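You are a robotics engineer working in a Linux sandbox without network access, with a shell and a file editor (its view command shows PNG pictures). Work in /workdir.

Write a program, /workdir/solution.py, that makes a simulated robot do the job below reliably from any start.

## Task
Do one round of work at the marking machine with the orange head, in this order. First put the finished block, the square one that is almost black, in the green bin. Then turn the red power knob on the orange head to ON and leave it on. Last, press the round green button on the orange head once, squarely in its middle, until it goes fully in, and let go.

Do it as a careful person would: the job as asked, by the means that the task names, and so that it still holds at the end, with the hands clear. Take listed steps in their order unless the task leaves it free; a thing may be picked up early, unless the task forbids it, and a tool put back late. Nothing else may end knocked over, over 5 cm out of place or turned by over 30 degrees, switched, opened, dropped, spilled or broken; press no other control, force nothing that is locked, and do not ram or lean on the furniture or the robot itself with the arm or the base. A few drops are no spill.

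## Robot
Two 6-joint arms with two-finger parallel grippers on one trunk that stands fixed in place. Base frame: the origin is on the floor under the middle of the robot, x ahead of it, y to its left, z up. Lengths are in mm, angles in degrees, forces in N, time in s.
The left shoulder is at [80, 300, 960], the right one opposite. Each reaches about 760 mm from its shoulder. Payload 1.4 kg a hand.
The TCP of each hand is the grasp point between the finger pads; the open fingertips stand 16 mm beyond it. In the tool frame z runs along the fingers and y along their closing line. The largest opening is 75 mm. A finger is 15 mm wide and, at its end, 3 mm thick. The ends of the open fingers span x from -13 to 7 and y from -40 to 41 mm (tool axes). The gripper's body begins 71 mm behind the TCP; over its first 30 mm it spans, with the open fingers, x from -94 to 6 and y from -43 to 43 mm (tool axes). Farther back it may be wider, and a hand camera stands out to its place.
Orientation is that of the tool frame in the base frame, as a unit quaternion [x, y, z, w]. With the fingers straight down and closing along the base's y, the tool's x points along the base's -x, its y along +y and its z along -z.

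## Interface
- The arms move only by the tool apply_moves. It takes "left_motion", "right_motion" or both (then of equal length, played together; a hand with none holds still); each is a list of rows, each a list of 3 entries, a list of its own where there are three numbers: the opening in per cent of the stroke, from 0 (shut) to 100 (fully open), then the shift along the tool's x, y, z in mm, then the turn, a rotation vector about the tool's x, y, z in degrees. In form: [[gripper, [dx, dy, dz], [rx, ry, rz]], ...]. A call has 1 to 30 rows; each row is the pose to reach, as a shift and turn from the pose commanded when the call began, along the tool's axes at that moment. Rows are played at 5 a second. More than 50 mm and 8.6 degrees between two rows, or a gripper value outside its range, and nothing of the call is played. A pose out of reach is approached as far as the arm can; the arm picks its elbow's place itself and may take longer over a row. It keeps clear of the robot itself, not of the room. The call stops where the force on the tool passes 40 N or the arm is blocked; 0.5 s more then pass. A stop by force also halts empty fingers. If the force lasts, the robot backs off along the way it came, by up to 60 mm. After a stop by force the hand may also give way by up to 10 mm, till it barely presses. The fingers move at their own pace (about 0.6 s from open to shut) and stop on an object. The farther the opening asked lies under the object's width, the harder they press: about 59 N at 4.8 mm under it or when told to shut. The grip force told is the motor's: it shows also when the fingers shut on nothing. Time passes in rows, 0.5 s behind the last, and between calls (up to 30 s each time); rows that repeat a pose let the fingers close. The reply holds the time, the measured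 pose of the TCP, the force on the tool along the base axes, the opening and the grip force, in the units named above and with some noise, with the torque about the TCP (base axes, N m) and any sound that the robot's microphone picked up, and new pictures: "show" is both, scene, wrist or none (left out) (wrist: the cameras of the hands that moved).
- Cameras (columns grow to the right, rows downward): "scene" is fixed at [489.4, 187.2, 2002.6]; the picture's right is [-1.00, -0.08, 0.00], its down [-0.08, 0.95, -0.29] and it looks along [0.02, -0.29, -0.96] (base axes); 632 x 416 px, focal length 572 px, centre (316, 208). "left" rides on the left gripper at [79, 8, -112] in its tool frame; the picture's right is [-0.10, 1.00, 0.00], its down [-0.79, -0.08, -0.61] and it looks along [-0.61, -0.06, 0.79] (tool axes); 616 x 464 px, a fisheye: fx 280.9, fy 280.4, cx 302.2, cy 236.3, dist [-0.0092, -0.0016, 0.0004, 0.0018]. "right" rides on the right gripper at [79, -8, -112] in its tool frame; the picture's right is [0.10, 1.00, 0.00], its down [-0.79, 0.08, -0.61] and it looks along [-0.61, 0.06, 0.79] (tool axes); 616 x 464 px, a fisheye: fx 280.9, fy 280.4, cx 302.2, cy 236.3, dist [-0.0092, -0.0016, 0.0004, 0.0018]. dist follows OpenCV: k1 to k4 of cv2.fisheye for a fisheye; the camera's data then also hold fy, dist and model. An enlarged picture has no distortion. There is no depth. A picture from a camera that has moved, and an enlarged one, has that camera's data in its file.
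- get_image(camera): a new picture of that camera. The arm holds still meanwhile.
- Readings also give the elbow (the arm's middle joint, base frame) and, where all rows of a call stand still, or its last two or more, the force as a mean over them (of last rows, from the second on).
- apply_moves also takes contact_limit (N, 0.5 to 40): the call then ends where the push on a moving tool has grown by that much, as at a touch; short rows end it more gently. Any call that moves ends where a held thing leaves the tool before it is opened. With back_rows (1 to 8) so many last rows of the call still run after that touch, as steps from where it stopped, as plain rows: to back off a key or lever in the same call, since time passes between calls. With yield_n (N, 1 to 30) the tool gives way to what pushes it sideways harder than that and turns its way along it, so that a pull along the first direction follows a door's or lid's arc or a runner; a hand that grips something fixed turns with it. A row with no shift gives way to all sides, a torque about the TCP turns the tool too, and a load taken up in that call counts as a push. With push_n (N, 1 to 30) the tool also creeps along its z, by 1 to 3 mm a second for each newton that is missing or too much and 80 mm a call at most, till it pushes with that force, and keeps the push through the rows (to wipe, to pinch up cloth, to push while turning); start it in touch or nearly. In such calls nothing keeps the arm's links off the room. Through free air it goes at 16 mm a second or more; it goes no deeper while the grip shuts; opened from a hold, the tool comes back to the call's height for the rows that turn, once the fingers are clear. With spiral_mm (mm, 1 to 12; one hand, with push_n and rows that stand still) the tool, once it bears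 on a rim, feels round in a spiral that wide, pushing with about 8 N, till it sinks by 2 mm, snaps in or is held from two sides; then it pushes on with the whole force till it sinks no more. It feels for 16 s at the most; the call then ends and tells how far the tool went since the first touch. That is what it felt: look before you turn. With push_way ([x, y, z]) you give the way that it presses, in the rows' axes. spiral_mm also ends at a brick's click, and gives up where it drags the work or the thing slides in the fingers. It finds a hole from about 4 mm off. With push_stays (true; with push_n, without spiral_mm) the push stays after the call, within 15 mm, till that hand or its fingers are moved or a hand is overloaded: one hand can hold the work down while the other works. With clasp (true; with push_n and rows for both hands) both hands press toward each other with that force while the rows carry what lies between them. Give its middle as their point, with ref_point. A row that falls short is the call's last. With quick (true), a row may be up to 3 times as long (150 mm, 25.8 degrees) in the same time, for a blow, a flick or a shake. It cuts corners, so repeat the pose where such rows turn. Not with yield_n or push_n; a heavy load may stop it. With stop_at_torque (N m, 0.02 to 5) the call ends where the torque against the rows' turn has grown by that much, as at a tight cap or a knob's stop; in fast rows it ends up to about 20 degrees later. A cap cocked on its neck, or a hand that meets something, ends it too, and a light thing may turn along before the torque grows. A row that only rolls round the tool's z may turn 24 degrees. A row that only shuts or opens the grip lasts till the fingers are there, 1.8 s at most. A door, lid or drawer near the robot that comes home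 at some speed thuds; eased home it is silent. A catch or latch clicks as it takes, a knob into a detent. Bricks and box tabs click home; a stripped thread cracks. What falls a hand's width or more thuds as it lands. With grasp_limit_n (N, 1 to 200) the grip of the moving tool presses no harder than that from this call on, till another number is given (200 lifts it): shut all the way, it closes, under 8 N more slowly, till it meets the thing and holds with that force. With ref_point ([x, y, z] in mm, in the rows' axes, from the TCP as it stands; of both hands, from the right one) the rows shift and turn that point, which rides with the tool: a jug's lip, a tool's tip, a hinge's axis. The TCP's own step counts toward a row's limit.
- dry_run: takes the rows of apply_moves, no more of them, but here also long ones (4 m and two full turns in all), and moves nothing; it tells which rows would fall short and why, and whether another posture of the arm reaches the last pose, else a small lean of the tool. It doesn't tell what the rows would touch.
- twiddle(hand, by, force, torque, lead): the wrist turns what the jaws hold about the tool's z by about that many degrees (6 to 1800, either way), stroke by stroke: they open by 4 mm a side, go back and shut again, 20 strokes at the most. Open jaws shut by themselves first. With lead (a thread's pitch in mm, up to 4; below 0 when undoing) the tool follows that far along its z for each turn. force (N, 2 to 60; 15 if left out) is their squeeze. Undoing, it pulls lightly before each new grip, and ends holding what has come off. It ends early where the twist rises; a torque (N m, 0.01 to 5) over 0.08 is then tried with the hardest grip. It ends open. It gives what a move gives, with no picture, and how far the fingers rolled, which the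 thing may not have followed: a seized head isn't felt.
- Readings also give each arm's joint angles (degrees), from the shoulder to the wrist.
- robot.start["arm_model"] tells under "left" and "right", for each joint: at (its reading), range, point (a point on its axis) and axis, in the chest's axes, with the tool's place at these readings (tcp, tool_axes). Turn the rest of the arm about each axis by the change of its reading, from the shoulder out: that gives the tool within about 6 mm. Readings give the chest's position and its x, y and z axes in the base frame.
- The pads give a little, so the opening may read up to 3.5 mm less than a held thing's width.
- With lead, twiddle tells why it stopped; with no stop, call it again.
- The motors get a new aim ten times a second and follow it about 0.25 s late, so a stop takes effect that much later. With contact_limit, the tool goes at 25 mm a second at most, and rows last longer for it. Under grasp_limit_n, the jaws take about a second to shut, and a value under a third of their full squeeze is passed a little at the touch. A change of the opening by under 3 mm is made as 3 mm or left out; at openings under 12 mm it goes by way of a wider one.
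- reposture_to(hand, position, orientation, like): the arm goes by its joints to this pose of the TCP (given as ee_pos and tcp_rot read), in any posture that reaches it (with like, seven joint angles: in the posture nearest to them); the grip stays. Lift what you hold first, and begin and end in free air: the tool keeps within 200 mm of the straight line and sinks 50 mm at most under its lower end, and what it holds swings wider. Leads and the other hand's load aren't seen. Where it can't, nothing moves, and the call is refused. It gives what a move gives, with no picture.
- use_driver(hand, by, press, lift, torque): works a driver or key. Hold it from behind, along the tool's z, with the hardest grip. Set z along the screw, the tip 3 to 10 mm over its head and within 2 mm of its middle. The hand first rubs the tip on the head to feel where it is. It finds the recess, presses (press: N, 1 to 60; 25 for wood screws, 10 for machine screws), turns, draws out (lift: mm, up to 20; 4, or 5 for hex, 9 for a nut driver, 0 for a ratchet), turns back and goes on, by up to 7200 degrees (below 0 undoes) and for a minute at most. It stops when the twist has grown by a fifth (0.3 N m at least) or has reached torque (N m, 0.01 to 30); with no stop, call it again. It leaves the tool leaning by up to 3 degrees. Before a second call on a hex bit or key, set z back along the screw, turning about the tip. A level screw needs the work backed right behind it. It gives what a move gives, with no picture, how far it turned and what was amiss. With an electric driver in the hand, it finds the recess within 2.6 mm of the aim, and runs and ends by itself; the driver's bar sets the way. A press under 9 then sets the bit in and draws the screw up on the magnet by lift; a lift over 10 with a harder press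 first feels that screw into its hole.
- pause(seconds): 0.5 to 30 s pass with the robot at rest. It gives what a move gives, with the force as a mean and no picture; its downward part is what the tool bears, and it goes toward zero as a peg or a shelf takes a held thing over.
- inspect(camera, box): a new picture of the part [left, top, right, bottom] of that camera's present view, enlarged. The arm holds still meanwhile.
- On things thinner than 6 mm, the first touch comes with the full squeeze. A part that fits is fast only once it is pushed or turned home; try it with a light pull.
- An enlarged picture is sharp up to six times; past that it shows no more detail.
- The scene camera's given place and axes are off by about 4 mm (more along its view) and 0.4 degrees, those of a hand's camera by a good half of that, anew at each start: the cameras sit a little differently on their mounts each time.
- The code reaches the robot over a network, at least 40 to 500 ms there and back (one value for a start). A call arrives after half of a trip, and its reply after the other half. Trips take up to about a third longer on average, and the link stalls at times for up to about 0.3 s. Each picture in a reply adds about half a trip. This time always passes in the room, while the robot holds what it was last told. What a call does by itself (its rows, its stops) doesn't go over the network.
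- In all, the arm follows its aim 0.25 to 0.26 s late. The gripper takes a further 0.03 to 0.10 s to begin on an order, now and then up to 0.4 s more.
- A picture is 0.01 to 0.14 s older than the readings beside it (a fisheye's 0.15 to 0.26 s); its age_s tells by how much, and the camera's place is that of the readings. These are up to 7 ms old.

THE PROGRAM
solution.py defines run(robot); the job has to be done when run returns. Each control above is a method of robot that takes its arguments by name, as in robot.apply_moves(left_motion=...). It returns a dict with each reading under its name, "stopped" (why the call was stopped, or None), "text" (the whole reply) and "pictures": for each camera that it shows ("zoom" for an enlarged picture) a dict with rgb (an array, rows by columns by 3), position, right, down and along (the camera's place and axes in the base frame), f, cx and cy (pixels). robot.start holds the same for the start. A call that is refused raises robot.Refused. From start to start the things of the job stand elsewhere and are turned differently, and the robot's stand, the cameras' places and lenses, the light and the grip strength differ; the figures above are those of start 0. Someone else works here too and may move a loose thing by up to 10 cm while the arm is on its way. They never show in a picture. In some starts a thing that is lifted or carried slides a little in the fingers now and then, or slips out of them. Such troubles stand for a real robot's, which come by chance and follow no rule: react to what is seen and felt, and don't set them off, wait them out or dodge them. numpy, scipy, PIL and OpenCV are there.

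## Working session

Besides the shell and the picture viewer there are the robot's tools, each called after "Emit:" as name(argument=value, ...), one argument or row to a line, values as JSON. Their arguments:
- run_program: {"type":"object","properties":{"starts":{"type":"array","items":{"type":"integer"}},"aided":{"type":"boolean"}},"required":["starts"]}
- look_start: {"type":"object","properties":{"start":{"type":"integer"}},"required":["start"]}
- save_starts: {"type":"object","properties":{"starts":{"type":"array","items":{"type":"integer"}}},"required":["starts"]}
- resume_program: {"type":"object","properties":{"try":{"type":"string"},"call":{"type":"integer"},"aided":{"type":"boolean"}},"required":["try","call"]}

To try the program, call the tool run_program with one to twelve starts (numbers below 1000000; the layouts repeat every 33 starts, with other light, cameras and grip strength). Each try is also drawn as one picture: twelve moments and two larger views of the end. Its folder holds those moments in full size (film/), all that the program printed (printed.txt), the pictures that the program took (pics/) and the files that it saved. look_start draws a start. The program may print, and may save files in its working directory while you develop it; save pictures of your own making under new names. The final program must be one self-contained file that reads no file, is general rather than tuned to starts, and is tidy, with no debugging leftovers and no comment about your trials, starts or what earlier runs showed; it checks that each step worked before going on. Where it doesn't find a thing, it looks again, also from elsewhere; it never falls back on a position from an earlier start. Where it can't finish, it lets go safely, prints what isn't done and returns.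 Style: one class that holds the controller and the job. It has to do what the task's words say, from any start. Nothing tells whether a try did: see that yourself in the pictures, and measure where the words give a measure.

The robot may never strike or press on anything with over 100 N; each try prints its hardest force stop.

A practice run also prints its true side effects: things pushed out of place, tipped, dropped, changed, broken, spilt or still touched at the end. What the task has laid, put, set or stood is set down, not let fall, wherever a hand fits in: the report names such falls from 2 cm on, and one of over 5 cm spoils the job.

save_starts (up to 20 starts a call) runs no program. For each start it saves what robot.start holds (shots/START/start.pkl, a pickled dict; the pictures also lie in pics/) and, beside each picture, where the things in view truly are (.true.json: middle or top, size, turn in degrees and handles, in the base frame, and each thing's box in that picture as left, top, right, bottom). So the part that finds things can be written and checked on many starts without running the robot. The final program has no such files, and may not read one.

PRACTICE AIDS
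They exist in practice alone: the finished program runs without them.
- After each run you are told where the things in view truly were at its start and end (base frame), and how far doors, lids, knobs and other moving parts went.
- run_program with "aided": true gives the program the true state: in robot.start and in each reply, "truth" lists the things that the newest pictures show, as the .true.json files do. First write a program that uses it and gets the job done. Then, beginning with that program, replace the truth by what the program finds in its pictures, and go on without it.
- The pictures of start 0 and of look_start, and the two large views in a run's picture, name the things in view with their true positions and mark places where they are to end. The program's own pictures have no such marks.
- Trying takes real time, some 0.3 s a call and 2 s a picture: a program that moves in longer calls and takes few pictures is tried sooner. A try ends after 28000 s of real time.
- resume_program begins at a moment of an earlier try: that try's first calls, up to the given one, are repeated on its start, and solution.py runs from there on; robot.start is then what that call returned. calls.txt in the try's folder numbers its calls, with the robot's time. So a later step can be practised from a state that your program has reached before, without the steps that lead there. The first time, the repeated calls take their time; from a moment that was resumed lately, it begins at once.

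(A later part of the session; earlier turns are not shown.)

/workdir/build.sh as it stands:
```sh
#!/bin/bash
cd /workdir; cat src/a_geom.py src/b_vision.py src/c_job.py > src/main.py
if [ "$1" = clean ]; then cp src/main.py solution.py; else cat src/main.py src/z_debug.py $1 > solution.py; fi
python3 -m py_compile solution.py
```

Emit:
run_program(
  starts=[20,21,22,23,24],
)

```text
start 20: the program ran to its end; ended at 170 s after 104 calls; force stops 0; side effects: none; picture: runs/019_start20/film.png
truly, at the start (base frame, mm): hardened sample middle [510.0, -76.0, 862.0], turned -167.0 degrees; pass bin top [780.0, -170.0, 852.0], turned 90.0 degrees; dot-peen marker power switch middle [656.0, 150.0, 1090.0], turned to 0.0 degrees (shut 0.0, open 90.0); dot-peen marker mark button middle [662.0, 50.0, 1080.0], slid to -0.0 (shut 0.0, open 5.0); annealed sample middle [740.0, -310.0, 862.0], turned 90.0 degrees; dot-peen marker stylus carriage middle [710.0, 100.0, 969.0], slid to 0.0 (shut -16.0, open 16.0); pass bin middle [780.0, -170.0, 895.0], turned 90.0 degrees; aluminium block middle [730.0, 100.0, 892.0], turned 90.0 degrees; anvil wipe middle [780.0, 400.0, 853.0], its own corners [[839.0, 318.0, 851.0], [841.0, 324.0, 853.0], [838.0, 325.0, 854.0], [833.0, 322.0, 856.0]], 27% lying open
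truly, at the end (base frame, mm): hardened sample middle [732.0, -180.0, 865.0], turned -179.0 degrees; pass bin top [780.0, -170.0, 852.0], turned 90.0 degrees; dot-peen marker power switch middle [656.0, 150.0, 1090.0], turned to 90.0 degrees (shut 0.0, open 90.0); dot-peen marker mark button middle [662.0, 50.0, 1080.0], slid to -0.0 (shut 0.0, open 5.0); dot-peen marker stylus carriage middle [710.0, 100.0, 969.0], slid to 0.4 (shut -16.0, open 16.0); dot-peen marker pin middle [710.0, 100.0, 921.0], slid to 0.5 (shut 0.0, open 7.0); annealed sample middle [740.0, -310.0, 862.0], turned 90.0 degrees; anvil wipe middle [780.0, 400.0, 853.0], its own corners [[839.0, 318.0, 851.0], [841.0, 324.0, 853.0], [838.0, 325.0, 854.0], [833.0, 322.0, 856.0]], 27% lying open; aluminium block middle [730.0, 100.0, 892.0], turned 90.0 degrees
truly, parts that move: dot-peen marker power switch turns from 0 (shut) to 90 (open) degrees: 0 at the start, 0 to 90 on the way, 90 at the end; dot-peen marker mark button slides from 0 (shut) to 5 (open) mm: -0 at the start, -0 to 5 on the way, -0 at the end; dot-peen marker stylus carriage slides from -16 (shut) to 16 (open) mm: 0 at the start, -6.2 to 9.5 on the way, 0.4 at the end; hardness tester anvil slides from 0 (shut) to 28 (open) mm: 0 at the start, 0 to 0 on the way, 0 at the end; hardness tester load lever turns from 0 (shut) to 70 (open) degrees: 0 at the start, 0 to 0 on the way, 0 at the end; dot-peen marker pin slides from 0 (shut) to 7 (open) mm: 0 at the start, 0 to 4.4 on the way, 0.5 at the end
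Done: put the block in the bin.
Done: turn the power knob to ON.
Done: press the button.

start 21: the program ran to its end; ended at 184 s after 122 calls; force stops 0; side effects: none; picture: runs/019_start21/film.png
truly, at the start (base frame, mm): hardened sample middle [527.0, -296.0, 862.0], turned -93.0 degrees; pass bin top [780.0, -220.0, 852.0], turned 90.0 degrees; dot-peen marker power switch middle [656.0, 100.0, 1090.0], turned to 0.0 degrees (shut 0.0, open 90.0); dot-peen marker mark button middle [662.0, 0.0, 1080.0], slid to -0.0 (shut 0.0, open 5.0); anvil wipe middle [780.0, 350.0, 853.0], its own corners [[839.0, 268.0, 851.0], [841.0, 274.0, 853.0], [838.0, 275.0, 854.0], [833.0, 272.0, 856.0]], 27% lying open; dot-peen marker stylus carriage middle [710.0, 50.0, 969.0], slid to 0.0 (shut -16.0, open 16.0); aluminium block middle [730.0, 50.0, 892.0], turned 90.0 degrees; hardness tester anvil middle [730.0, -650.0, 987.0], slid to 0.0 (shut 0.0, open 28.0); demagnetiser power switch middle [616.0, 690.0, 898.0], turned to 0.0 degrees (shut 0.0, open 90.0)
truly, at the end (base frame, mm): hardened sample middle [730.0, -231.0, 865.0], turned -89.0 degrees; pass bin top [780.0, -220.0, 852.0], turned 90.0 degrees; dot-peen marker power switch middle [656.0, 100.0, 1090.0], turned to 90.0 degrees (shut 0.0, open 90.0); dot-peen marker mark button middle [662.0, 0.0, 1080.0], slid to -0.0 (shut 0.0, open 5.0); annealed sample middle [740.0, -360.0, 862.0], turned 90.0 degrees; pass bin middle [780.0, -220.0, 895.0], turned 90.0 degrees; dot-peen marker stylus carriage middle [710.0, 50.0, 969.0], slid to 0.4 (shut -16.0, open 16.0); anvil wipe middle [780.0, 350.0, 853.0], its own corners [[839.0, 268.0, 851.0], [841.0, 274.0, 853.0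], [838.0, 275.0, 854.0], [833.0, 272.0, 856.0]], 27% lying open
truly, parts that move: dot-peen marker power switch turns from 0 (shut) to 90 (open) degrees: 0 at the start, 0 to 90 on the way, 90 at the end; dot-peen marker mark button slides from 0 (shut) to 5 (open) mm: -0 at the start, -0 to 5 on the way, -0 at the end; dot-peen marker stylus carriage slides from -16 (shut) to 16 (open) mm: 0 at the start, -6 to 9.5 on the way, 0.4 at the end; hardness tester anvil slides from 0 (shut) to 28 (open) mm: 0 at the start, 0 to 0 on the way, 0 at the end; demagnetiser power switch turns from 0 (shut) to 90 (open) degrees: 0 at the start, 0 to 0 on the way, 0 at the end; hardness tester load lever turns from 0 (shut) to 70 (open) degrees: 0 at the start, 0 to 0 on the way, 0 at the end; dot-peen marker pin slides from 0 (shut) to 7 (open) mm: 0 at the start, 0 to 1.4 on the way, 0.5 at the end
Done: put the block in the bin.
Done: turn the power knob to ON.
Done: press the button.

start 22: the program ran to its end; ended at 158 s after 106 calls; force stops 0; side effects: none; picture: runs/019_start22/film.png
truly, at the start (base frame, mm): hardened sample middle [514.0, -144.0, 862.0], turned 25.0 degrees; pass bin top [780.0, -170.0, 852.0], turned 90.0 degrees; dot-peen marker power switch middle [656.0, 150.0, 1090.0], turned to 0.0 degrees (shut 0.0, open 90.0); dot-peen marker mark button middle [662.0, 50.0, 1080.0], slid to -0.0 (shut 0.0, open 5.0); annealed sample middle [740.0, -310.0, 862.0], turned 90.0 degrees; dot-peen marker stylus carriage middle [710.0, 100.0, 969.0], slid to 0.0 (shut -16.0, open 16.0); aluminium block middle [730.0, 100.0, 892.0], turned 90.0 degrees; pass bin middle [780.0, -170.0, 895.0], turned 90.0 degrees; anvil wipe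 middle [780.0, 400.0, 853.0], its own corners [[839.0, 318.0, 851.0], [841.0, 324.0, 853.0], [838.0, 325.0, 854.0], [833.0, 322.0, 856.0]], 27% lying open
truly, at the end (base frame, mm): hardened sample middle [730.0, -181.0, 865.0], turned 0.0 degrees; pass bin top [780.0, -170.0, 852.0], turned 90.0 degrees; dot-peen marker power switch middle [656.0, 150.0, 1090.0], turned to 90.0 degrees (shut 0.0, open 90.0); dot-peen marker mark button middle [662.0, 50.0, 1080.0], slid to -0.0 (shut 0.0, open 5.0); dot-peen marker stylus carriage middle [710.0, 100.0, 969.0], slid to 0.4 (shut -16.0, open 16.0); annealed sample middle [740.0, -310.0, 862.0], turned 90.0 degrees; dot-peen marker pin middle [710.0, 100.0, 921.0], slid to 0.5 (shut 0.0, open 7.0); aluminium block middle [730.0, 100.0, 892.0], turned 90.0 degrees; anvil wipe middle [780.0, 400.0, 853.0], its own corners [[839.0, 318.0, 851.0], [841.0, 324.0, 853.0], [838.0, 325.0, 854.0], [833.0, 322.0, 856.0]], 27% lying open; pass bin middle [780.0, -170.0, 895.0], turned 90.0 degrees; hardness tester anvil middle [730.0, -600.0, 987.0], slid to 0.0 (shut 0.0, open 28.0)
truly, parts that move: dot-peen marker power switch turns from 0 (shut) to 90 (open) degrees: 0 at the start, 0 to 90 on the way, 90 at the end; dot-peen marker mark button slides from 0 (shut) to 5 (open) mm: -0 at the start, -0 to 5 on the way, -0 at the end; dot-peen marker stylus carriage slides from -16 (shut) to 16 (open) mm: 0 at the start, -5.7 to 9.5 on the way, 0.4 at the end; hardness tester anvil slides from 0 (shut) to 28 (open) mm: 0 at the start, 0 to 0 on the way, 0 at the end; dot-peen marker pin slides from 0 (shut) to 7 (open) mm: 0 at the start, 0 to 0.6 on the way, 0.5 at the end; hardness tester load lever turns from 0 (shut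) to 70 (open) degrees: 0 at the start, 0 to 0 on the way, 0 at the end
Done: put the block in the bin.
Done: turn the power knob to ON.
Done: press the button.

start 23: the program ran to its end; ended at 151 s after 105 calls; force stops 0; side effects: none; picture: runs/019_start23/film.png
truly, at the start (base frame, mm): hardened sample middle [511.0, -71.0, 862.0], turned -118.0 degrees; pass bin top [780.0, -170.0, 852.0], turned 90.0 degrees; dot-peen marker power switch middle [656.0, 150.0, 1090.0], turned to 0.0 degrees (shut 0.0, open 90.0); dot-peen marker mark button middle [662.0, 50.0, 1080.0], slid to -0.0 (shut 0.0, open 5.0); annealed sample middle [740.0, -310.0, 862.0], turned 90.0 degrees; dot-peen marker stylus carriage middle [710.0, 100.0, 969.0], slid to 0.0 (shut -16.0, open 16.0); aluminium block middle [730.0, 100.0, 892.0], turned 90.0 degrees; pass bin middle [780.0, -170.0, 895.0], turned 90.0 degrees; anvil wipe middle [780.0, 400.0, 853.0], its own corners [[839.0, 318.0, 851.0], [841.0, 324.0, 853.0], [838.0, 325.0, 854.0], [833.0, 322.0, 856.0]], 27% lying open
truly, at the end (base frame, mm): hardened sample middle [741.0, -179.0, 865.0], turned -178.0 degrees; pass bin top [780.0, -170.0, 852.0], turned 90.0 degrees; dot-peen marker power switch middle [656.0, 150.0, 1090.0], turned to 90.0 degrees (shut 0.0, open 90.0); dot-peen marker mark button middle [662.0, 50.0, 1080.0], slid to -0.0 (shut 0.0, open 5.0); dot-peen marker stylus carriage middle [710.0, 100.0, 969.0], slid to 0.4 (shut -16.0, open 16.0); annealed sample middle [740.0, -310.0, 862.0], turned 90.0 degrees; dot-peen marker pin middle [710.0, 100.0, 921.0], slid to 0.5 (shut 0.0, open 7.0); aluminium block middle [730.0, 100.0, 892.0], turned 90.0 degrees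; anvil wipe middle [780.0, 400.0, 853.0], its own corners [[839.0, 318.0, 851.0], [841.0, 324.0, 853.0], [838.0, 325.0, 854.0], [833.0, 322.0, 856.0]], 27% lying open; hardness tester anvil middle [730.0, -600.0, 987.0], slid to 0.0 (shut 0.0, open 28.0); pass bin middle [780.0, -170.0, 895.0], turned 90.0 degrees
truly, parts that move: dot-peen marker power switch turns from 0 (shut) to 90 (open) degrees: 0 at the start, 0 to 90 on the way, 90 at the end; dot-peen marker mark button slides from 0 (shut) to 5 (open) mm: -0 at the start, -0 to 5 on the way, -0 at the end; dot-peen marker stylus carriage slides from -16 (shut) to 16 (open) mm: 0 at the start, -5.9 to 10.3 on the way, 0.4 at the end; hardness tester anvil slides from 0 (shut) to 28 (open) mm: 0 at the start, 0 to 0 on the way, 0 at the end; hardness tester load lever turns from 0 (shut) to 70 (open) degrees: 0 at the start, 0 to 0 on the way, 0 at the end; dot-peen marker pin slides from 0 (shut) to 7 (open) mm: 0 at the start, 0 to 0.5 on the way, 0.5 at the end
Done: put the block in the bin.
Done: turn the power knob to ON.
Done: press the button.

start 24: the program ran to its end; ended at 159 s after 105 calls; force stops 0; side effects: none; picture: runs/019_start24/film.png
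truly, at the start (base frame, mm): hardened sample middle [559.0, -240.0, 862.0], turned -2.0 degrees; pass bin top [780.0, -170.0, 852.0], turned 90.0 degrees; dot-peen marker power switch middle [656.0, 150.0, 1090.0], turned to 0.0 degrees (shut 0.0, open 90.0); dot-peen marker mark button middle [662.0, 50.0, 1080.0], slid to -0.0 (shut 0.0, open 5.0); annealed sample middle [740.0, -310.0, 862.0], turned 90.0 degrees; dot-peen marker stylus carriage middle [710.0, 100.0, 969.0], slid to 0.0 (shut -16.0, open 16.0); aluminium block middle [730.0, 100.0, 892.0], turned 90.0 degrees; pass bin middle [780.0, -170.0, 895.0], turned 90.0 degrees; anvil wipe middle [780.0, 400.0, 853.0], its own corners [[839.0, 318.0, 851.0], [841.0, 324.0, 853.0], [838.0, 325.0, 854.0], [833.0, 322.0, 856.0]], 27% lying open
truly, at the end (base frame, mm): hardened sample middle [743.0, -184.0, 865.0], turned 8.0 degrees; pass bin top [780.0, -170.0, 852.0], turned 90.0 degrees; dot-peen marker power switch middle [656.0, 150.0, 1090.0], turned to 90.0 degrees (shut 0.0, open 90.0); dot-peen marker mark button middle [662.0, 50.0, 1080.0], slid to -0.0 (shut 0.0, open 5.0); annealed sample middle [740.0, -310.0, 862.0], turned 90.0 degrees; dot-peen marker stylus carriage middle [710.0, 100.0, 969.0], slid to 0.4 (shut -16.0, open 16.0); dot-peen marker pin middle [710.0, 100.0, 921.0], slid to 0.5 (shut 0.0, open 7.0); hardness tester anvil middle [730.0, -600.0, 987.0], slid to 0.0 (shut 0.0, open 28.0); pass bin middle [780.0, -170.0, 895.0], turned 90.0 degrees; aluminium block middle [730.0, 100.0, 892.0], turned 90.0 degrees; anvil wipe middle [780.0, 400.0, 853.0], its own corners [[839.0, 318.0, 851.0], [841.0, 324.0, 853.0], [838.0, 325.0, 854.0], [833.0, 322.0, 856.0]],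 27% lying open
truly, parts that move: dot-peen marker power switch turns from 0 (shut) to 90 (open) degrees: 0 at the start, 0 to 90 on the way, 90 at the end; dot-peen marker mark button slides from 0 (shut) to 5 (open) mm: -0 at the start, -0 to 5 on the way, -0 at the end; dot-peen marker stylus carriage slides from -16 (shut) to 16 (open) mm: 0 at the start, -6.1 to 9.5 on the way, 0.4 at the end; hardness tester anvil slides from 0 (shut) to 28 (open) mm: 0 at the start, 0 to 0 on the way, 0 at the end; hardness tester load lever turns from 0 (shut) to 70 (open) degrees: 0 at the start, 0 to 0 on the way, 0 at the end; dot-peen marker pin slides from 0 (shut) to 7 (open) mm: 0 at the start, 0 to 0.5 on the way, 0.5 at the end
Done: put the block in the bin.
Done: turn the power knob to ON.
Done: press the button.
```

View /workdir/runs/019_start21/film.png

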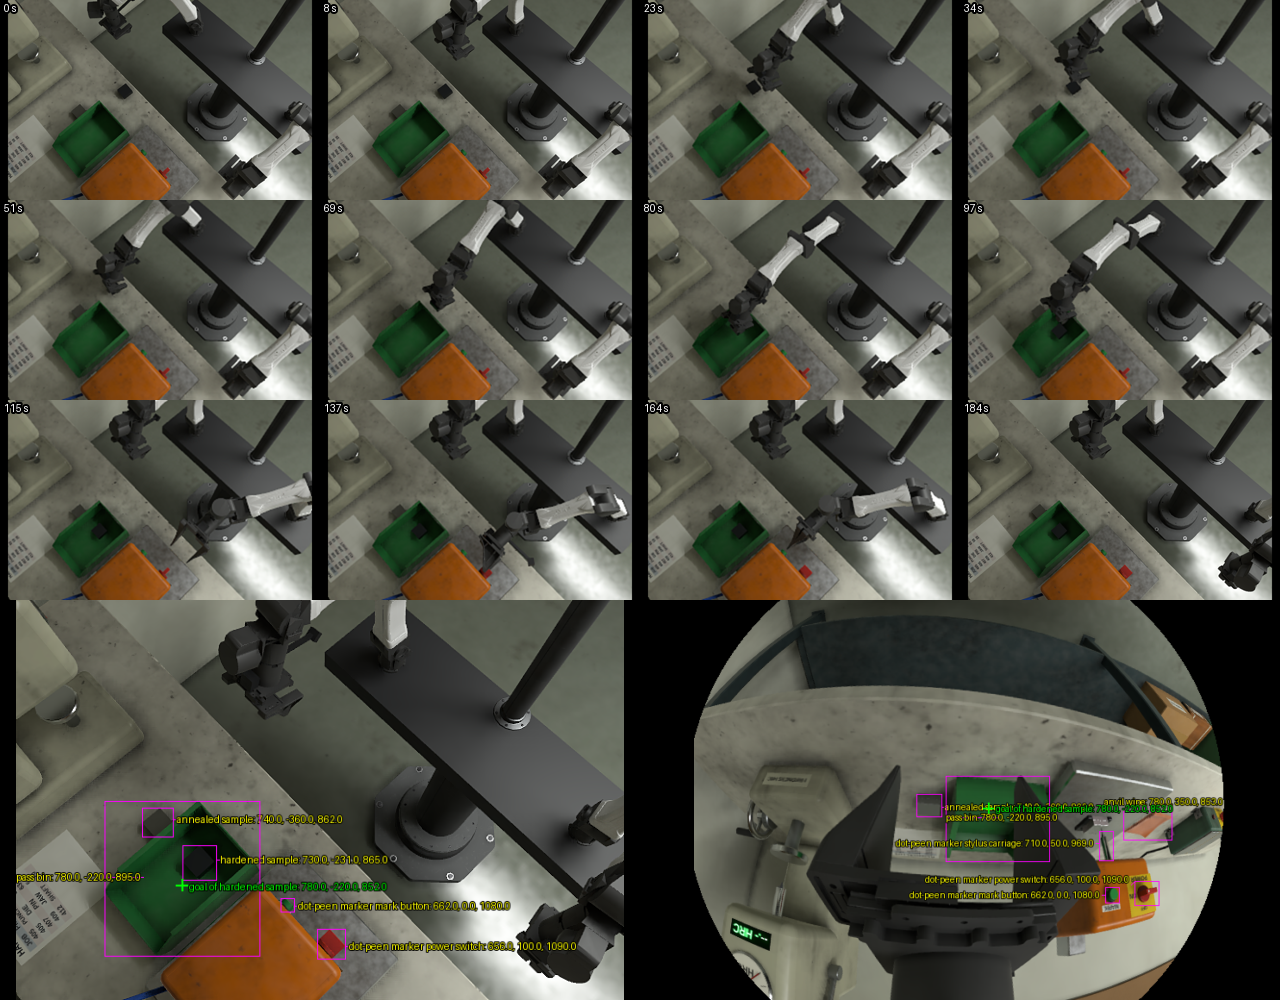

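```bash
cd /workdir && cp solution.py dev/final_v1.py; ls runs/019_start21 runs/019_start21/pics | tr '\n' ' ' | cut -c1-900; echo; tail -12 runs/019_start21/calls.txt
```

```text
runs/019_start21: calls.txt film film.png pics printed.txt solution.py  runs/019_start21/pics: 000_left.json 000_left.png 000_right.json 000_right.png 000_scene.json 000_scene.png 001_scene.json 001_scene.png 006_zoom.json 006_zoom.png 007_scene.json 007_scene.png 008_zoom.json 008_zoom.png 009_scene.json 009_scene.png 010_zoom.json 010_zoom.png 014_right.json 014_right.png 016_zoom.json 016_zoom.png 020_zoom.json 020_zoom.png 023_scene.json 023_scene.png 024_zoom.json 024_zoom.png 025_zoom.json 025_zoom.png 026_scene.json 026_scene.png 027_zoom.json 027_zoom.png 031_right.json 031_right.png 033_zoom.json 033_zoom.png 037_zoom.json 037_zoom.png 041_zoom.json 041_zoom.png 046_zoom.json 046_zoom.png 049_zoom.json 049_zoom.png 060_right.json 060_right.png 064_right.json 064_right.png 087_scene.json 087_scene.png 088_zoom.json 088_zoom.png 089_zoom.json 089_zoom.png 094_zoom.json 094_zoom.pn

111 164.5 s pause
112 164.6 s inspect
113 166.2 s apply_moves
114 167.3 s apply_moves
115 170.0 s apply_moves
116 172.6 s apply_moves
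117 174.3 s apply_moves
118 175.6 s apply_moves
119 177.8 s apply_moves
120 180.5 s pause
121 180.6 s inspect
122 184.1 s apply_moves
```

Emit:
run_program(
  starts=[25,26,27,28,29,30,31,32],
)

```text
start 25: the program ran to its end; ended at 162 s after 106 calls; force stops 0; side effects: none; picture: runs/020_start25/film.png
truly, at the start (base frame, mm): hardened sample middle [509.0, -96.0, 862.0], turned -136.0 degrees; pass bin top [780.0, -170.0, 852.0], turned 90.0 degrees; dot-peen marker power switch middle [656.0, 150.0, 1090.0], turned to 0.0 degrees (shut 0.0, open 90.0); dot-peen marker mark button middle [662.0, 50.0, 1080.0], slid to -0.0 (shut 0.0, open 5.0); annealed sample middle [740.0, -310.0, 862.0], turned 90.0 degrees; dot-peen marker stylus carriage middle [710.0, 100.0, 969.0], slid to 0.0 (shut -16.0, open 16.0); aluminium block middle [730.0, 100.0, 892.0], turned 90.0 degrees; pass bin middle [780.0, -170.0, 895.0], turned 90.0 degrees; anvil wipe middle [780.0, 400.0, 853.0], its own corners [[839.0, 318.0, 851.0], [841.0, 324.0, 853.0], [838.0, 325.0, 854.0], [833.0, 322.0, 856.0]], 27% lying open
truly, at the end (base frame, mm): hardened sample middle [736.0, -180.0, 865.0], turned 180.0 degrees; pass bin top [780.0, -170.0, 852.0], turned 90.0 degrees; dot-peen marker power switch middle [656.0, 150.0, 1090.0], turned to 90.0 degrees (shut 0.0, open 90.0); dot-peen marker mark button middle [662.0, 50.0, 1080.0], slid to -0.0 (shut 0.0, open 5.0); annealed sample middle [740.0, -310.0, 862.0], turned 90.0 degrees; dot-peen marker stylus carriage middle [710.0, 100.0, 969.0], slid to 0.4 (shut -16.0, open 16.0); dot-peen marker pin middle [710.0, 100.0, 921.0], slid to 0.5 (shut 0.0, open 7.0); pass bin middle [780.0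, -170.0, 895.0], turned 90.0 degrees; hardness tester anvil middle [730.0, -600.0, 987.0], slid to 0.0 (shut 0.0, open 28.0); anvil wipe middle [780.0, 400.0, 853.0], its own corners [[839.0, 318.0, 851.0], [841.0, 324.0, 853.0], [838.0, 325.0, 854.0], [833.0, 322.0, 856.0]], 27% lying open; aluminium block middle [730.0, 100.0, 892.0], turned 90.0 degrees
truly, parts that move: dot-peen marker power switch turns from 0 (shut) to 90 (open) degrees: 0 at the start, 0 to 90 on the way, 90 at the end; dot-peen marker mark button slides from 0 (shut) to 5 (open) mm: -0 at the start, -0 to 5 on the way, -0 at the end; dot-peen marker stylus carriage slides from -16 (shut) to 16 (open) mm: 0 at the start, -6.1 to 9.5 on the way, 0.4 at the end; hardness tester anvil slides from 0 (shut) to 28 (open) mm: 0 at the start, 0 to 0 on the way, 0 at the end; dot-peen marker pin slides from 0 (shut) to 7 (open) mm: 0 at the start, 0 to 0.5 on the way, 0.5 at the end; hardness tester load lever turns from 0 (shut) to 70 (open) degrees: 0 at the start, 0 to 0 on the way, 0 at the end
Done: put the block in the bin.
Done: turn the power knob to ON.
Done: press the button.

start 26: the program ran to its end; ended at 162 s after 107 calls; force stops 0; side effects: none; picture: runs/020_start26/film.png
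truly, at the start (base frame, mm): hardened sample middle [592.0, -162.0, 862.0], turned 57.0 degrees; pass bin top [784.0, -214.0, 852.0], turned 86.0 degrees; dot-peen marker power switch middle [656.0, 100.0, 1090.0], turned to 0.0 degrees (shut 0.0, open 90.0); dot-peen marker mark button middle [662.0, 0.0, 1080.0], slid to -0.0 (shut 0.0, open 5.0); annealed sample middle [740.0, -360.0, 862.0], turned 90.0 degrees; pass bin middle [784.0, -214.0, 895.0], turned 86.0 degrees; anvil wipe middle [780.0, 350.0, 853.0], its own corners [[839.0, 268.0, 851.0], [841.0, 274.0, 853.0], [838.0, 275.0, 854.0], [833.0, 272.0, 856.0]], 27% lying open; dot-peen marker stylus carriage middle [710.0, 50.0, 969.0], slid to 0.0 (shut -16.0, open 16.0); aluminium block middle [730.0, 50.0, 892.0], turned 90.0 degrees; demagnetiser power switch middle [616.0, 690.0, 898.0], turned to 0.0 degrees (shut 0.0, open 90.0)
truly, at the end (base frame, mm): hardened sample middle [749.0, -223.0, 865.0], turned -3.0 degrees; pass bin top [784.0, -214.0, 852.0], turned 86.0 degrees; dot-peen marker power switch middle [656.0, 100.0, 1090.0], turned to 89.6 degrees (shut 0.0, open 90.0); dot-peen marker mark button middle [662.0, 0.0, 1080.0], slid to -0.0 (shut 0.0, open 5.0); annealed sample middle [740.0, -360.0, 862.0], turned 90.0 degrees; pass bin middle [784.0, -214.0, 895.0], turned 86.0 degrees; dot-peen marker stylus carriage middle [710.0, 50.0, 969.0], slid to 0.4 (shut -16.0, open 16.0); anvil wipe middle [780.0, 350.0, 853.0], its own corners [[839.0, 268.0, 851.0], [841.0, 274.0, 853.0], [838.0, 275.0, 854.0], [833.0, 272.0, 856.0]], 27% lying open; demagnetiser power switch middle [616.0, 690.0, 898.0], turned to 0.0 degrees (shut 0.0, open 90.0); dot-peen marker pin middle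 [710.0, 50.0, 921.0], slid to 0.5 (shut 0.0, open 7.0)
truly, parts that move: dot-peen marker power switch turns from 0 (shut) to 90 (open) degrees: 0 at the start, 0 to 90 on the way, 89.6 at the end; dot-peen marker mark button slides from 0 (shut) to 5 (open) mm: -0 at the start, -0 to 5 on the way, -0 at the end; dot-peen marker stylus carriage slides from -16 (shut) to 16 (open) mm: 0 at the start, -6 to 9.5 on the way, 0.4 at the end; demagnetiser power switch turns from 0 (shut) to 90 (open) degrees: 0 at the start, 0 to 0 on the way, 0 at the end; dot-peen marker pin slides from 0 (shut) to 7 (open) mm: 0 at the start, 0 to 0.5 on the way, 0.5 at the end; hardness tester anvil slides from 0 (shut) to 28 (open) mm: 0 at the start, 0 to 0 on the way, 0 at the end
Done: put the block in the bin.
Done: turn the power knob to ON.
Done: press the button.

start 27: the program ran to its end; ended at 162 s after 104 calls; force stops 0; side effects: none; picture: runs/020_start27/film.png
truly, at the start (base frame, mm): hardened sample middle [547.0, -176.0, 862.0], turned 134.0 degrees; pass bin top [780.0, -220.0, 852.0], turned 90.0 degrees; dot-peen marker power switch middle [656.0, 100.0, 1090.0], turned to 0.0 degrees (shut 0.0, open 90.0); dot-peen marker mark button middle [662.0, 0.0, 1080.0], slid to -0.0 (shut 0.0, open 5.0); annealed sample middle [740.0, -360.0, 862.0], turned 90.0 degrees; pass bin middle [780.0, -220.0, 895.0], turned 90.0 degrees; anvil wipe middle [780.0, 350.0, 853.0], its own corners [[839.0, 268.0, 851.0], [841.0, 274.0, 853.0], [838.0, 275.0, 854.0], [833.0, 272.0, 856.0]], 27% lying open; dot-peen marker stylus carriage middle [710.0, 50.0, 969.0], slid to 0.0 (shut -16.0, open 16.0); aluminium block middle [730.0, 50.0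, 892.0], turned 90.0 degrees; demagnetiser power switch middle [616.0, 690.0, 898.0], turned to 0.0 degrees (shut 0.0, open 90.0)
truly, at the end (base frame, mm): hardened sample middle [736.0, -232.0, 865.0], turned 97.0 degrees; pass bin top [780.0, -220.0, 852.0], turned 90.0 degrees; dot-peen marker power switch middle [656.0, 100.0, 1090.0], turned to 90.0 degrees (shut 0.0, open 90.0); dot-peen marker mark button middle [662.0, 0.0, 1080.0], slid to -0.0 (shut 0.0, open 5.0); annealed sample middle [740.0, -360.0, 862.0], turned 90.0 degrees; pass bin middle [780.0, -220.0, 895.0], turned 90.0 degrees; dot-peen marker stylus carriage middle [710.0, 50.0, 969.0], slid to 0.4 (shut -16.0, open 16.0); anvil wipe middle [780.0, 350.0, 853.0], its own corners [[839.0, 268.0, 851.0], [841.0, 274.0, 853.0], [838.0, 275.0, 854.0], [833.0, 272.0, 856.0]], 27% lying open; dot-peen marker pin middle [710.0, 50.0, 921.0], slid to 0.5 (shut 0.0, open 7.0); demagnetiser power switch middle [616.0, 690.0, 898.0], turned to 0.0 degrees (shut 0.0, open 90.0)
truly, parts that move: dot-peen marker power switch turns from 0 (shut) to 90 (open) degrees: 0 at the start, 0 to 90 on the way, 90 at the end; dot-peen marker mark button slides from 0 (shut) to 5 (open) mm: -0 at the start, -0 to 5 on the way, -0 at the end; dot-peen marker stylus carriage slides from -16 (shut) to 16 (open) mm: 0 at the start, -6.2 to 9.5 on the way, 0.4 at the end; demagnetiser power switch turns from 0 (shut) to 90 (open) degrees: 0 at the start, 0 to 0 on the way, 0 at the end; dot-peen marker pin slides from 0 (shut) to 7 (open) mm: 0 at the start, 0 to 0.5 on the way, 0.5 at the end; hardness tester anvil slides from 0 (shut) to 28 (open) mm: 0 at the start, 0 to 0 on the way, 0 at the end; hardness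 tester load lever turns from 0 (shut) to 70 (open) degrees: 0 at the start, 0 to 0 on the way, 0 at the end
Done: put the block in the bin.
Done: turn the power knob to ON.
Done: press the button.

start 28: the program ran to its end; ended at 240 s after 148 calls; force stops 1, the hardest at 40 N; side effects: none; picture: runs/020_start28/film.png
truly, at the start (base frame, mm): hardened sample middle [575.0, -226.0, 862.0], turned 84.0 degrees; pass bin top [780.0, -170.0, 852.0], turned 90.0 degrees; dot-peen marker power switch middle [656.0, 150.0, 1090.0], turned to 0.0 degrees (shut 0.0, open 90.0); dot-peen marker mark button middle [662.0, 50.0, 1080.0], slid to -0.0 (shut 0.0, open 5.0); annealed sample middle [740.0, -310.0, 862.0], turned 90.0 degrees; dot-peen marker stylus carriage middle [710.0, 100.0, 969.0], slid to 0.0 (shut -16.0, open 16.0); aluminium block middle [730.0, 100.0, 892.0], turned 90.0 degrees; pass bin middle [780.0, -170.0, 895.0], turned 90.0 degrees; anvil wipe middle [780.0, 400.0, 853.0], its own corners [[839.0, 318.0, 851.0], [841.0, 324.0, 853.0], [838.0, 325.0, 854.0], [833.0, 322.0, 856.0]], 27% lying open
truly, at the end (base frame, mm): hardened sample middle [703.0, -183.0, 865.0], turned 90.0 degrees; pass bin top [780.0, -170.0, 852.0], turned 90.0 degrees; dot-peen marker power switch middle [656.0, 150.0, 1090.0], turned to 90.0 degrees (shut 0.0, open 90.0); dot-peen marker mark button middle [662.0, 50.0, 1080.0], slid to -0.0 (shut 0.0, open 5.0); dot-peen marker stylus carriage middle [710.0, 100.0, 969.0], slid to 0.4 (shut -16.0, open 16.0); annealed sample middle [740.0, -310.0, 862.0], turned 90.0 degrees; dot-peen marker pin middle [710.0, 100.0, 921.0], slid to 0.5 (shut 0.0, open 7.0); anvil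 wipe middle [780.0, 400.0, 853.0], its own corners [[839.0, 318.0, 851.0], [841.0, 324.0, 853.0], [838.0, 325.0, 854.0], [833.0, 322.0, 856.0]], 27% lying open; aluminium block middle [730.0, 100.0, 892.0], turned 90.0 degrees; pass bin middle [780.0, -170.0, 895.0], turned 90.0 degrees
truly, parts that move: dot-peen marker power switch turns from 0 (shut) to 90 (open) degrees: 0 at the start, 0 to 90 on the way, 90 at the end; dot-peen marker mark button slides from 0 (shut) to 5 (open) mm: -0 at the start, -0 to 5 on the way, -0 at the end; dot-peen marker stylus carriage slides from -16 (shut) to 16 (open) mm: 0 at the start, -6.2 to 9.5 on the way, 0.4 at the end; hardness tester anvil slides from 0 (shut) to 28 (open) mm: 0 at the start, 0 to 0 on the way, 0 at the end; dot-peen marker pin slides from 0 (shut) to 7 (open) mm: 0 at the start, 0 to 4.9 on the way, 0.5 at the end; hardness tester load lever turns from 0 (shut) to 70 (open) degrees: 0 at the start, 0 to 0 on the way, 0 at the end
Done: put the block in the bin.
Done: turn the power knob to ON.
Done: press the button.

start 29: the program ran to its end; ended at 172 s after 124 calls; force stops 0; side effects: none; picture: runs/020_start29/film.png
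truly, at the start (base frame, mm): hardened sample middle [513.0, -45.0, 862.0], turned -118.0 degrees; pass bin top [788.0, -158.0, 852.0], turned -87.0 degrees; dot-peen marker power switch middle [656.0, 150.0, 1090.0], turned to 0.0 degrees (shut 0.0, open 90.0); dot-peen marker mark button middle [662.0, 50.0, 1080.0], slid to -0.0 (shut 0.0, open 5.0); annealed sample middle [740.0, -310.0, 862.0], turned 90.0 degrees; dot-peen marker stylus carriage middle [710.0, 100.0, 969.0], slid to 0.0 (shut -16.0, open 16.0); aluminium block middle [730.0, 100.0, 892.0], turned 90.0 degrees; anvil wipe middle [780.0, 400.0, 853.0], its own corners [[839.0, 318.0, 851.0], [841.0, 324.0, 853.0], [838.0, 325.0, 854.0], [833.0, 322.0, 856.0]], 27% lying open; pass bin middle [788.0, -158.0, 895.0], turned -87.0 degrees
truly, at the end (base frame, mm): hardened sample middle [724.0, -169.0, 865.0], turned -87.0 degrees; pass bin top [788.0, -158.0, 852.0], turned -87.0 degrees; dot-peen marker power switch middle [656.0, 150.0, 1090.0], turned to 90.0 degrees (shut 0.0, open 90.0); dot-peen marker mark button middle [662.0, 50.0, 1080.0], slid to -0.0 (shut 0.0, open 5.0); annealed sample middle [740.0, -310.0, 862.0], turned 90.0 degrees; dot-peen marker stylus carriage middle [710.0, 100.0, 969.0], slid to 0.4 (shut -16.0, open 16.0); dot-peen marker pin middle [710.0, 100.0, 921.0], slid to 0.5 (shut 0.0, open 7.0); hardness tester anvil middle [730.0, -600.0, 987.0], slid to 0.0 (shut 0.0, open 28.0); aluminium block middle [730.0, 100.0, 892.0], turned 90.0 degrees; anvil wipe middle [780.0, 400.0, 853.0], its own corners [[839.0, 318.0, 851.0], [841.0, 324.0, 853.0], [838.0, 325.0, 854.0], [833.0, 322.0, 856.0]], 27% lying open
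truly, parts that move: dot-peen marker power switch turns from 0 (shut) to 90 (open) degrees: 0 at the start, 0 to 90 on the way, 90 at the end; dot-peen marker mark button slides from 0 (shut) to 5 (open) mm: -0 at the start, -0 to 5 on the way, -0 at the end; dot-peen marker stylus carriage slides from -16 (shut) to 16 (open) mm: 0 at the start, -6.2 to 10.3 on the way, 0.4 at the end; hardness tester anvil slides from 0 (shut) to 28 (open) mm: 0 at the start, 0 to 0 on the way, 0 at the end; dot-peen marker pin slides from 0 (shut) to 7 (open) mm: 0 at the start, 0 to 0.5 on the way, 0.5 at the end
Done: put the block in the bin.
Done: turn the power knob to ON.
Done: press the button.

start 30: the program ran to its end; ended at 183 s after 111 calls; force stops 0; side effects: none; picture: runs/020_start30/film.png
truly, at the start (base frame, mm): hardened sample middle [520.0, -89.0, 862.0], turned 156.0 degrees; pass bin top [820.0, -163.0, 852.0], turned -87.0 degrees; dot-peen marker power switch middle [656.0, 150.0, 1090.0], turned to 0.0 degrees (shut 0.0, open 90.0); dot-peen marker mark button middle [662.0, 50.0, 1080.0], slid to -0.0 (shut 0.0, open 5.0); annealed sample middle [740.0, -310.0, 862.0], turned 90.0 degrees; dot-peen marker stylus carriage middle [710.0, 100.0, 969.0], slid to 0.0 (shut -16.0, open 16.0); aluminium block middle [730.0, 100.0, 892.0], turned 90.0 degrees; anvil wipe middle [780.0, 400.0, 853.0], its own corners [[839.0, 318.0, 851.0], [841.0, 324.0, 853.0], [838.0, 325.0, 854.0], [833.0, 322.0, 856.0]], 27% lying open
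truly, at the end (base frame, mm): hardened sample middle [753.0, -176.0, 865.0], turned 92.0 degrees; pass bin top [820.0, -163.0, 852.0], turned -87.0 degrees; dot-peen marker power switch middle [656.0, 150.0, 1090.0], turned to 90.0 degrees (shut 0.0, open 90.0); dot-peen marker mark button middle [662.0, 50.0, 1080.0], slid to -0.0 (shut 0.0, open 5.0); annealed sample middle [740.0, -310.0, 862.0], turned 90.0 degrees; dot-peen marker stylus carriage middle [710.0, 100.0, 969.0], slid to 0.4 (shut -16.0, open 16.0); dot-peen marker pin middle [710.0, 100.0, 921.0], slid to 0.5 (shut 0.0, open 7.0); aluminium block middle [730.0, 100.0, 892.0], turned 90.0 degrees; anvil wipe middle [780.0, 400.0, 853.0], its own corners [[839.0, 318.0, 851.0], [841.0, 324.0, 853.0], [838.0, 325.0, 854.0], [833.0, 322.0, 856.0]], 27% lying open; hardness tester anvil middle [730.0, -600.0, 987.0], slid to 0.0 (shut 0.0, open 28.0)
truly, parts that move: dot-peen marker power switch turns from 0 (shut) to 90 (open) degrees: 0 at the start, 0 to 90 on the way, 90 at the end; dot-peen marker mark button slides from 0 (shut) to 5 (open) mm: -0 at the start, -0 to 5 on the way, -0 at the end; dot-peen marker stylus carriage slides from -16 (shut) to 16 (open) mm: 0 at the start, -6.1 to 9.5 on the way, 0.4 at the end; hardness tester anvil slides from 0 (shut) to 28 (open) mm: 0 at the start, 0 to 0 on the way, 0 at the end; hardness tester load lever turns from 0 (shut) to 70 (open) degrees: 0 at the start, 0 to 0 on the way, 0 at the end; dot-peen marker pin slides from 0 (shut) to 7 (open) mm: 0 at the start, 0 to 4.4 on the way, 0.5 at the end
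Done: put the block in the bin.
Done: turn the power knob to ON.
Done: press the button.

start 31: the program ran to its end; ended at 167 s after 111 calls; force stops 0; side effects: none; picture: runs/020_start31/film.png
truly, at the start (base frame, mm): hardened sample middle [534.0, -185.0, 862.0], turned -109.0 degrees; pass bin top [795.0, -113.0, 852.0], turned -89.0 degrees; dot-peen marker power switch middle [656.0, 200.0, 1090.0], turned to 0.0 degrees (shut 0.0, open 90.0); dot-peen marker mark button middle [662.0, 100.0, 1080.0], slid to -0.0 (shut 0.0, open 5.0); annealed sample middle [740.0, -260.0, 862.0], turned 90.0 degrees; dot-peen marker stylus carriage middle [710.0, 150.0, 969.0], slid to 0.0 (shut -16.0, open 16.0); aluminium block middle [730.0, 150.0, 892.0], turned 90.0 degrees; anvil wipe middle [780.0, 450.0, 853.0], its own corners [[839.0, 368.0, 851.0], [841.0, 374.0, 853.0], [838.0, 375.0, 854.0], [833.0, 372.0, 856.0]], 27% lying open; hardness tester anvil middle [730.0, -550.0, 987.0], slid to 0.0 (shut 0.0, open 28.0)
truly, at the end (base frame, mm): hardened sample middle [721.0, -123.0, 865.0], turned -89.0 degrees; pass bin top [795.0, -113.0, 852.0], turned -89.0 degrees; dot-peen marker power switch middle [656.0, 200.0, 1090.0], turned to 89.5 degrees (shut 0.0, open 90.0); dot-peen marker mark button middle [662.0, 100.0, 1080.0], slid to -0.0 (shut 0.0, open 5.0); dot-peen marker stylus carriage middle [710.0, 150.0, 969.0], slid to 0.4 (shut -16.0, open 16.0); dot-peen marker pin middle [710.0, 150.0, 921.0], slid to 0.5 (shut 0.0, open 7.0); annealed sample middle [740.0, -260.0, 862.0], turned 90.0 degrees; hardness tester anvil middle [730.0, -550.0, 987.0], slid to 0.0 (shut 0.0, open 28.0); aluminium block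 middle [730.0, 150.0, 892.0], turned 90.0 degrees; anvil wipe middle [780.0, 450.0, 853.0], its own corners [[839.0, 368.0, 851.0], [841.0, 374.0, 853.0], [838.0, 375.0, 854.0], [833.0, 372.0, 856.0]], 27% lying open
truly, parts that move: dot-peen marker power switch turns from 0 (shut) to 90 (open) degrees: 0 at the start, 0 to 90 on the way, 89.5 at the end; dot-peen marker mark button slides from 0 (shut) to 5 (open) mm: -0 at the start, -0 to 5 on the way, -0 at the end; dot-peen marker stylus carriage slides from -16 (shut) to 16 (open) mm: 0 at the start, -5.7 to 9.5 on the way, 0.4 at the end; hardness tester anvil slides from 0 (shut) to 28 (open) mm: 0 at the start, 0 to 0 on the way, 0 at the end; dot-peen marker pin slides from 0 (shut) to 7 (open) mm: 0 at the start, 0 to 0.9 on the way, 0.5 at the end
Done: put the block in the bin.
Done: turn the power knob to ON.
Done: press the button.

start 32: the program ran to its end; ended at 185 s after 103 calls; force stops 0; side effects: none; picture: runs/020_start32/film.png
truly, at the start (base frame, mm): hardened sample middle [514.0, -95.0, 862.0], turned 122.0 degrees; pass bin top [780.0, -170.0, 852.0], turned 90.0 degrees; dot-peen marker power switch middle [656.0, 150.0, 1090.0], turned to 0.0 degrees (shut 0.0, open 90.0); dot-peen marker mark button middle [662.0, 50.0, 1080.0], slid to -0.0 (shut 0.0, open 5.0); annealed sample middle [740.0, -310.0, 862.0], turned 90.0 degrees; dot-peen marker stylus carriage middle [710.0, 100.0, 969.0], slid to 0.0 (shut -16.0, open 16.0); aluminium block middle [730.0, 100.0, 892.0], turned 90.0 degrees; pass bin middle [780.0, -170.0, 895.0], turned 90.0 degrees; anvil wipe middle [780.0, 400.0, 853.0], its own corners [[839.0, 318.0, 851.0], [841.0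, 324.0, 853.0], [838.0, 325.0, 854.0], [833.0, 322.0, 856.0]], 27% lying open
truly, at the end (base frame, mm): hardened sample middle [732.0, -179.0, 865.0], turned 90.0 degrees; pass bin top [780.0, -170.0, 852.0], turned 90.0 degrees; dot-peen marker power switch middle [656.0, 150.0, 1090.0], turned to 90.0 degrees (shut 0.0, open 90.0); dot-peen marker mark button middle [662.0, 50.0, 1080.0], slid to -0.0 (shut 0.0, open 5.0); annealed sample middle [740.0, -310.0, 862.0], turned 90.0 degrees; dot-peen marker stylus carriage middle [710.0, 100.0, 969.0], slid to 0.4 (shut -16.0, open 16.0); dot-peen marker pin middle [710.0, 100.0, 921.0], slid to 0.5 (shut 0.0, open 7.0); hardness tester anvil middle [730.0, -600.0, 987.0], slid to 0.0 (shut 0.0, open 28.0); pass bin middle [780.0, -170.0, 895.0], turned 90.0 degrees; aluminium block middle [730.0, 100.0, 892.0], turned 90.0 degrees
truly, parts that move: dot-peen marker power switch turns from 0 (shut) to 90 (open) degrees: 0 at the start, 0 to 90 on the way, 90 at the end; dot-peen marker mark button slides from 0 (shut) to 5 (open) mm: -0 at the start, -0 to 5 on the way, -0 at the end; dot-peen marker stylus carriage slides from -16 (shut) to 16 (open) mm: 0 at the start, -6.3 to 9.5 on the way, 0.4 at the end; hardness tester anvil slides from 0 (shut) to 28 (open) mm: 0 at the start, 0 to 0 on the way, 0 at the end; hardness tester load lever turns from 0 (shut) to 70 (open) degrees: 0 at the start, 0 to 0 on the way, 0 at the end; dot-peen marker pin slides from 0 (shut) to 7 (open) mm: 0 at the start, 0 to 6.1 on the way, 0.5 at the end
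Done: put the block in the bin.
Done: turn the power knob to ON.
Done: press the button.
```

```bash
cd /workdir && awk '{printf "%s:%s%s ", $1,$2,substr($4,1,1); if(NF>4) printf "[%s] ", $0}' runs/020_start28/calls.txt | fold -w 200; echo; for r in runs/019* runs/020*; do echo "$r scenes: $(ls $r/pics | grep -E 'scene.png' | cut -c1-3 | tr '\n' ' ') right: $(ls $r/pics | grep -E 'right.png' | cut -c1-3 | tr '\n' ' ')"; done
```

```text
1:0.2g 2:2.9a 3:5.0a 4:7.7p 5:8.0i 6:8.4g 7:8.9i 8:9.6g 9:10.0i 10:13.1a 11:15.8p 12:16.1g 13:19.2p 14:19.4i 15:21.6a 16:22.7a 17:25.5p 18:25.7i 19:27.3a 20:28.5a 21:31.4p 22:31.7i 23:33.3a 24:36.1p 2
5:36.4i 26:37.9a 27:39.1a 28:41.9p 29:42.1i 30:43.9a 31:45.5a 32:47.0a 33:48.4a 34:51.4a 35:52.8a 36:54.5a 37:55.9a 38:58.7p 39:59.0g 40:62.2a 41:63.6a 42:65.1a 43:66.3a 44:69.1p 45:69.4g 46:71.7a 47:
72.8a 48:74.4a 49:75.8a 50:77.5a 51:79.1a 52:80.4a 53:81.8a 54:83.6a 55:84.8a 56:86.0a 57:87.2a 58:90.0a 59:91.2a 60:94.0p 61:94.2g 62:97.1a 63:98.5a 64:99.7a 65:100.8a 66:103.6p 67:103.9g 68:106.0a 6
9:107.2a 70:108.3a 71:109.9a 72:111.1a 73:112.7a 74:114.0a 75:115.0a 76:116.5a 77:118.1a 78:119.5a 79:120.9a 80:122.7a 81:126.0a 82:127.6a 83:127.9g 84:128.3i 85:129.1i 86:131.6a 87:133.6a 88:136.4p 8
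9:136.7i 90:140.2a 91:143.0p 92:143.3i 93:145.3a 94:147.3a 95:148.5a 96:151.2p 97:151.5i 98:153.1a 99:154.3a 100:157.1p 101:157.3i 102:159.1a 103:160.2a 104:162.0a 105:166.4a 106:168.0a 107:169.8a 108
:171.1a 109:175.3a 110:178.1p 111:178.3i 112:180.2a 113:182.3a 114:183.7a 115:186.5p 116:186.8i 117:188.5a 118:189.7a 119:192.4p 120:192.7i 121:194.3a 122:195.4a 123:198.2p 124:198.5i 125:200.0a 126:2
01.2a 127:203.3a 128:204.7a 129:207.5p 130:207.8i 131:209.4a 132:210.6a 133:213.3p 134:213.7i 135:215.2a 136:216.4a 137:219.1p 138:219.4i 139:221.0a 140:222.2a 141:224.9a 142:227.7a 143:229.5a 144:230
.9a 145:233.3a 146:236.0p 147:236.3i 148:239.9a 
runs/019_start20 scenes: 000 001 007 009 069  right: 000 014 044 049 
runs/019_start21 scenes: 000 001 007 009 023 026 087  right: 000 014 031 060 064 
runs/019_start22 scenes: 000 001 007 009 068  right: 000 014 039 043 
runs/019_start23 scenes: 000 001 007 009 068  right: 000 017 046 051 
runs/019_start24 scenes: 000 001 007 009 068  right: 000 014 044 048 
runs/020_start25 scenes: 000 001 007 009 068  right: 000 014 045 049 
runs/020_start26 scenes: 000 001 007 009 073  right: 000 014 049 055 
runs/020_start27 scenes: 000 001 007 009 068  right: 000 014 043 049 
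runs/020_start28 scenes: 000 001 007 009 102  right: 000 014 048 055 075 083 
runs/020_start29 scenes: 000 001 007 009 060 089  right: 000 017 055 059 
runs/020_start30 scenes: 000 001 007 009 053 077  right: 000 014 047 052 
runs/020_start31 scenes: 000 001 007 009 070  right: 000 014 045 050 
runs/020_start32 scenes: 000 001 007 009 068  right: 000 014 045 050 
```

View /workdir/runs/020_start28/film.png

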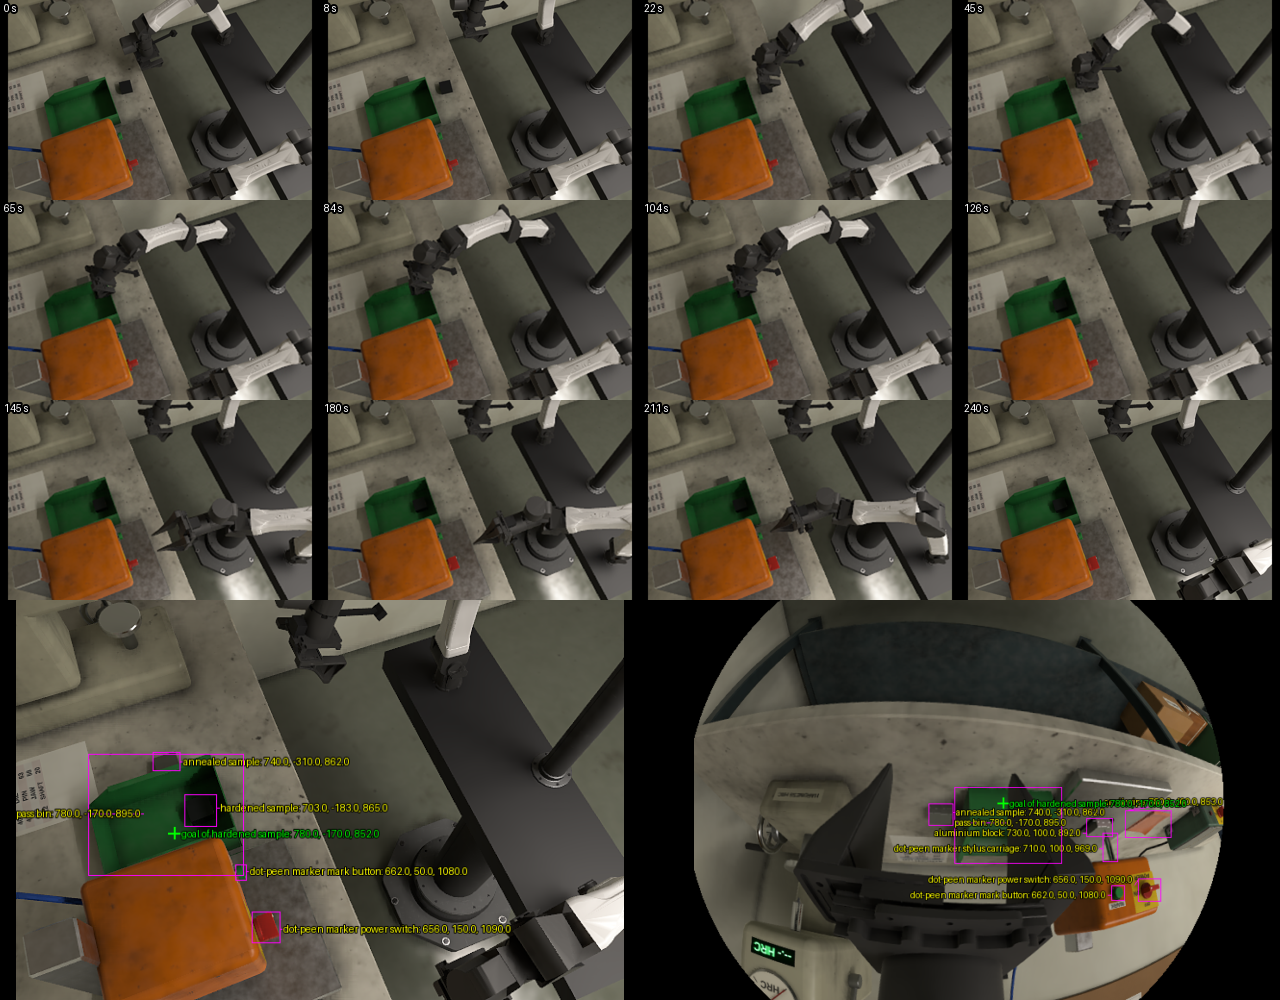

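```bash
cd /workdir && ./build.sh && cmp src/main.py dev/final_v1.py && echo same
```

```text
same
```

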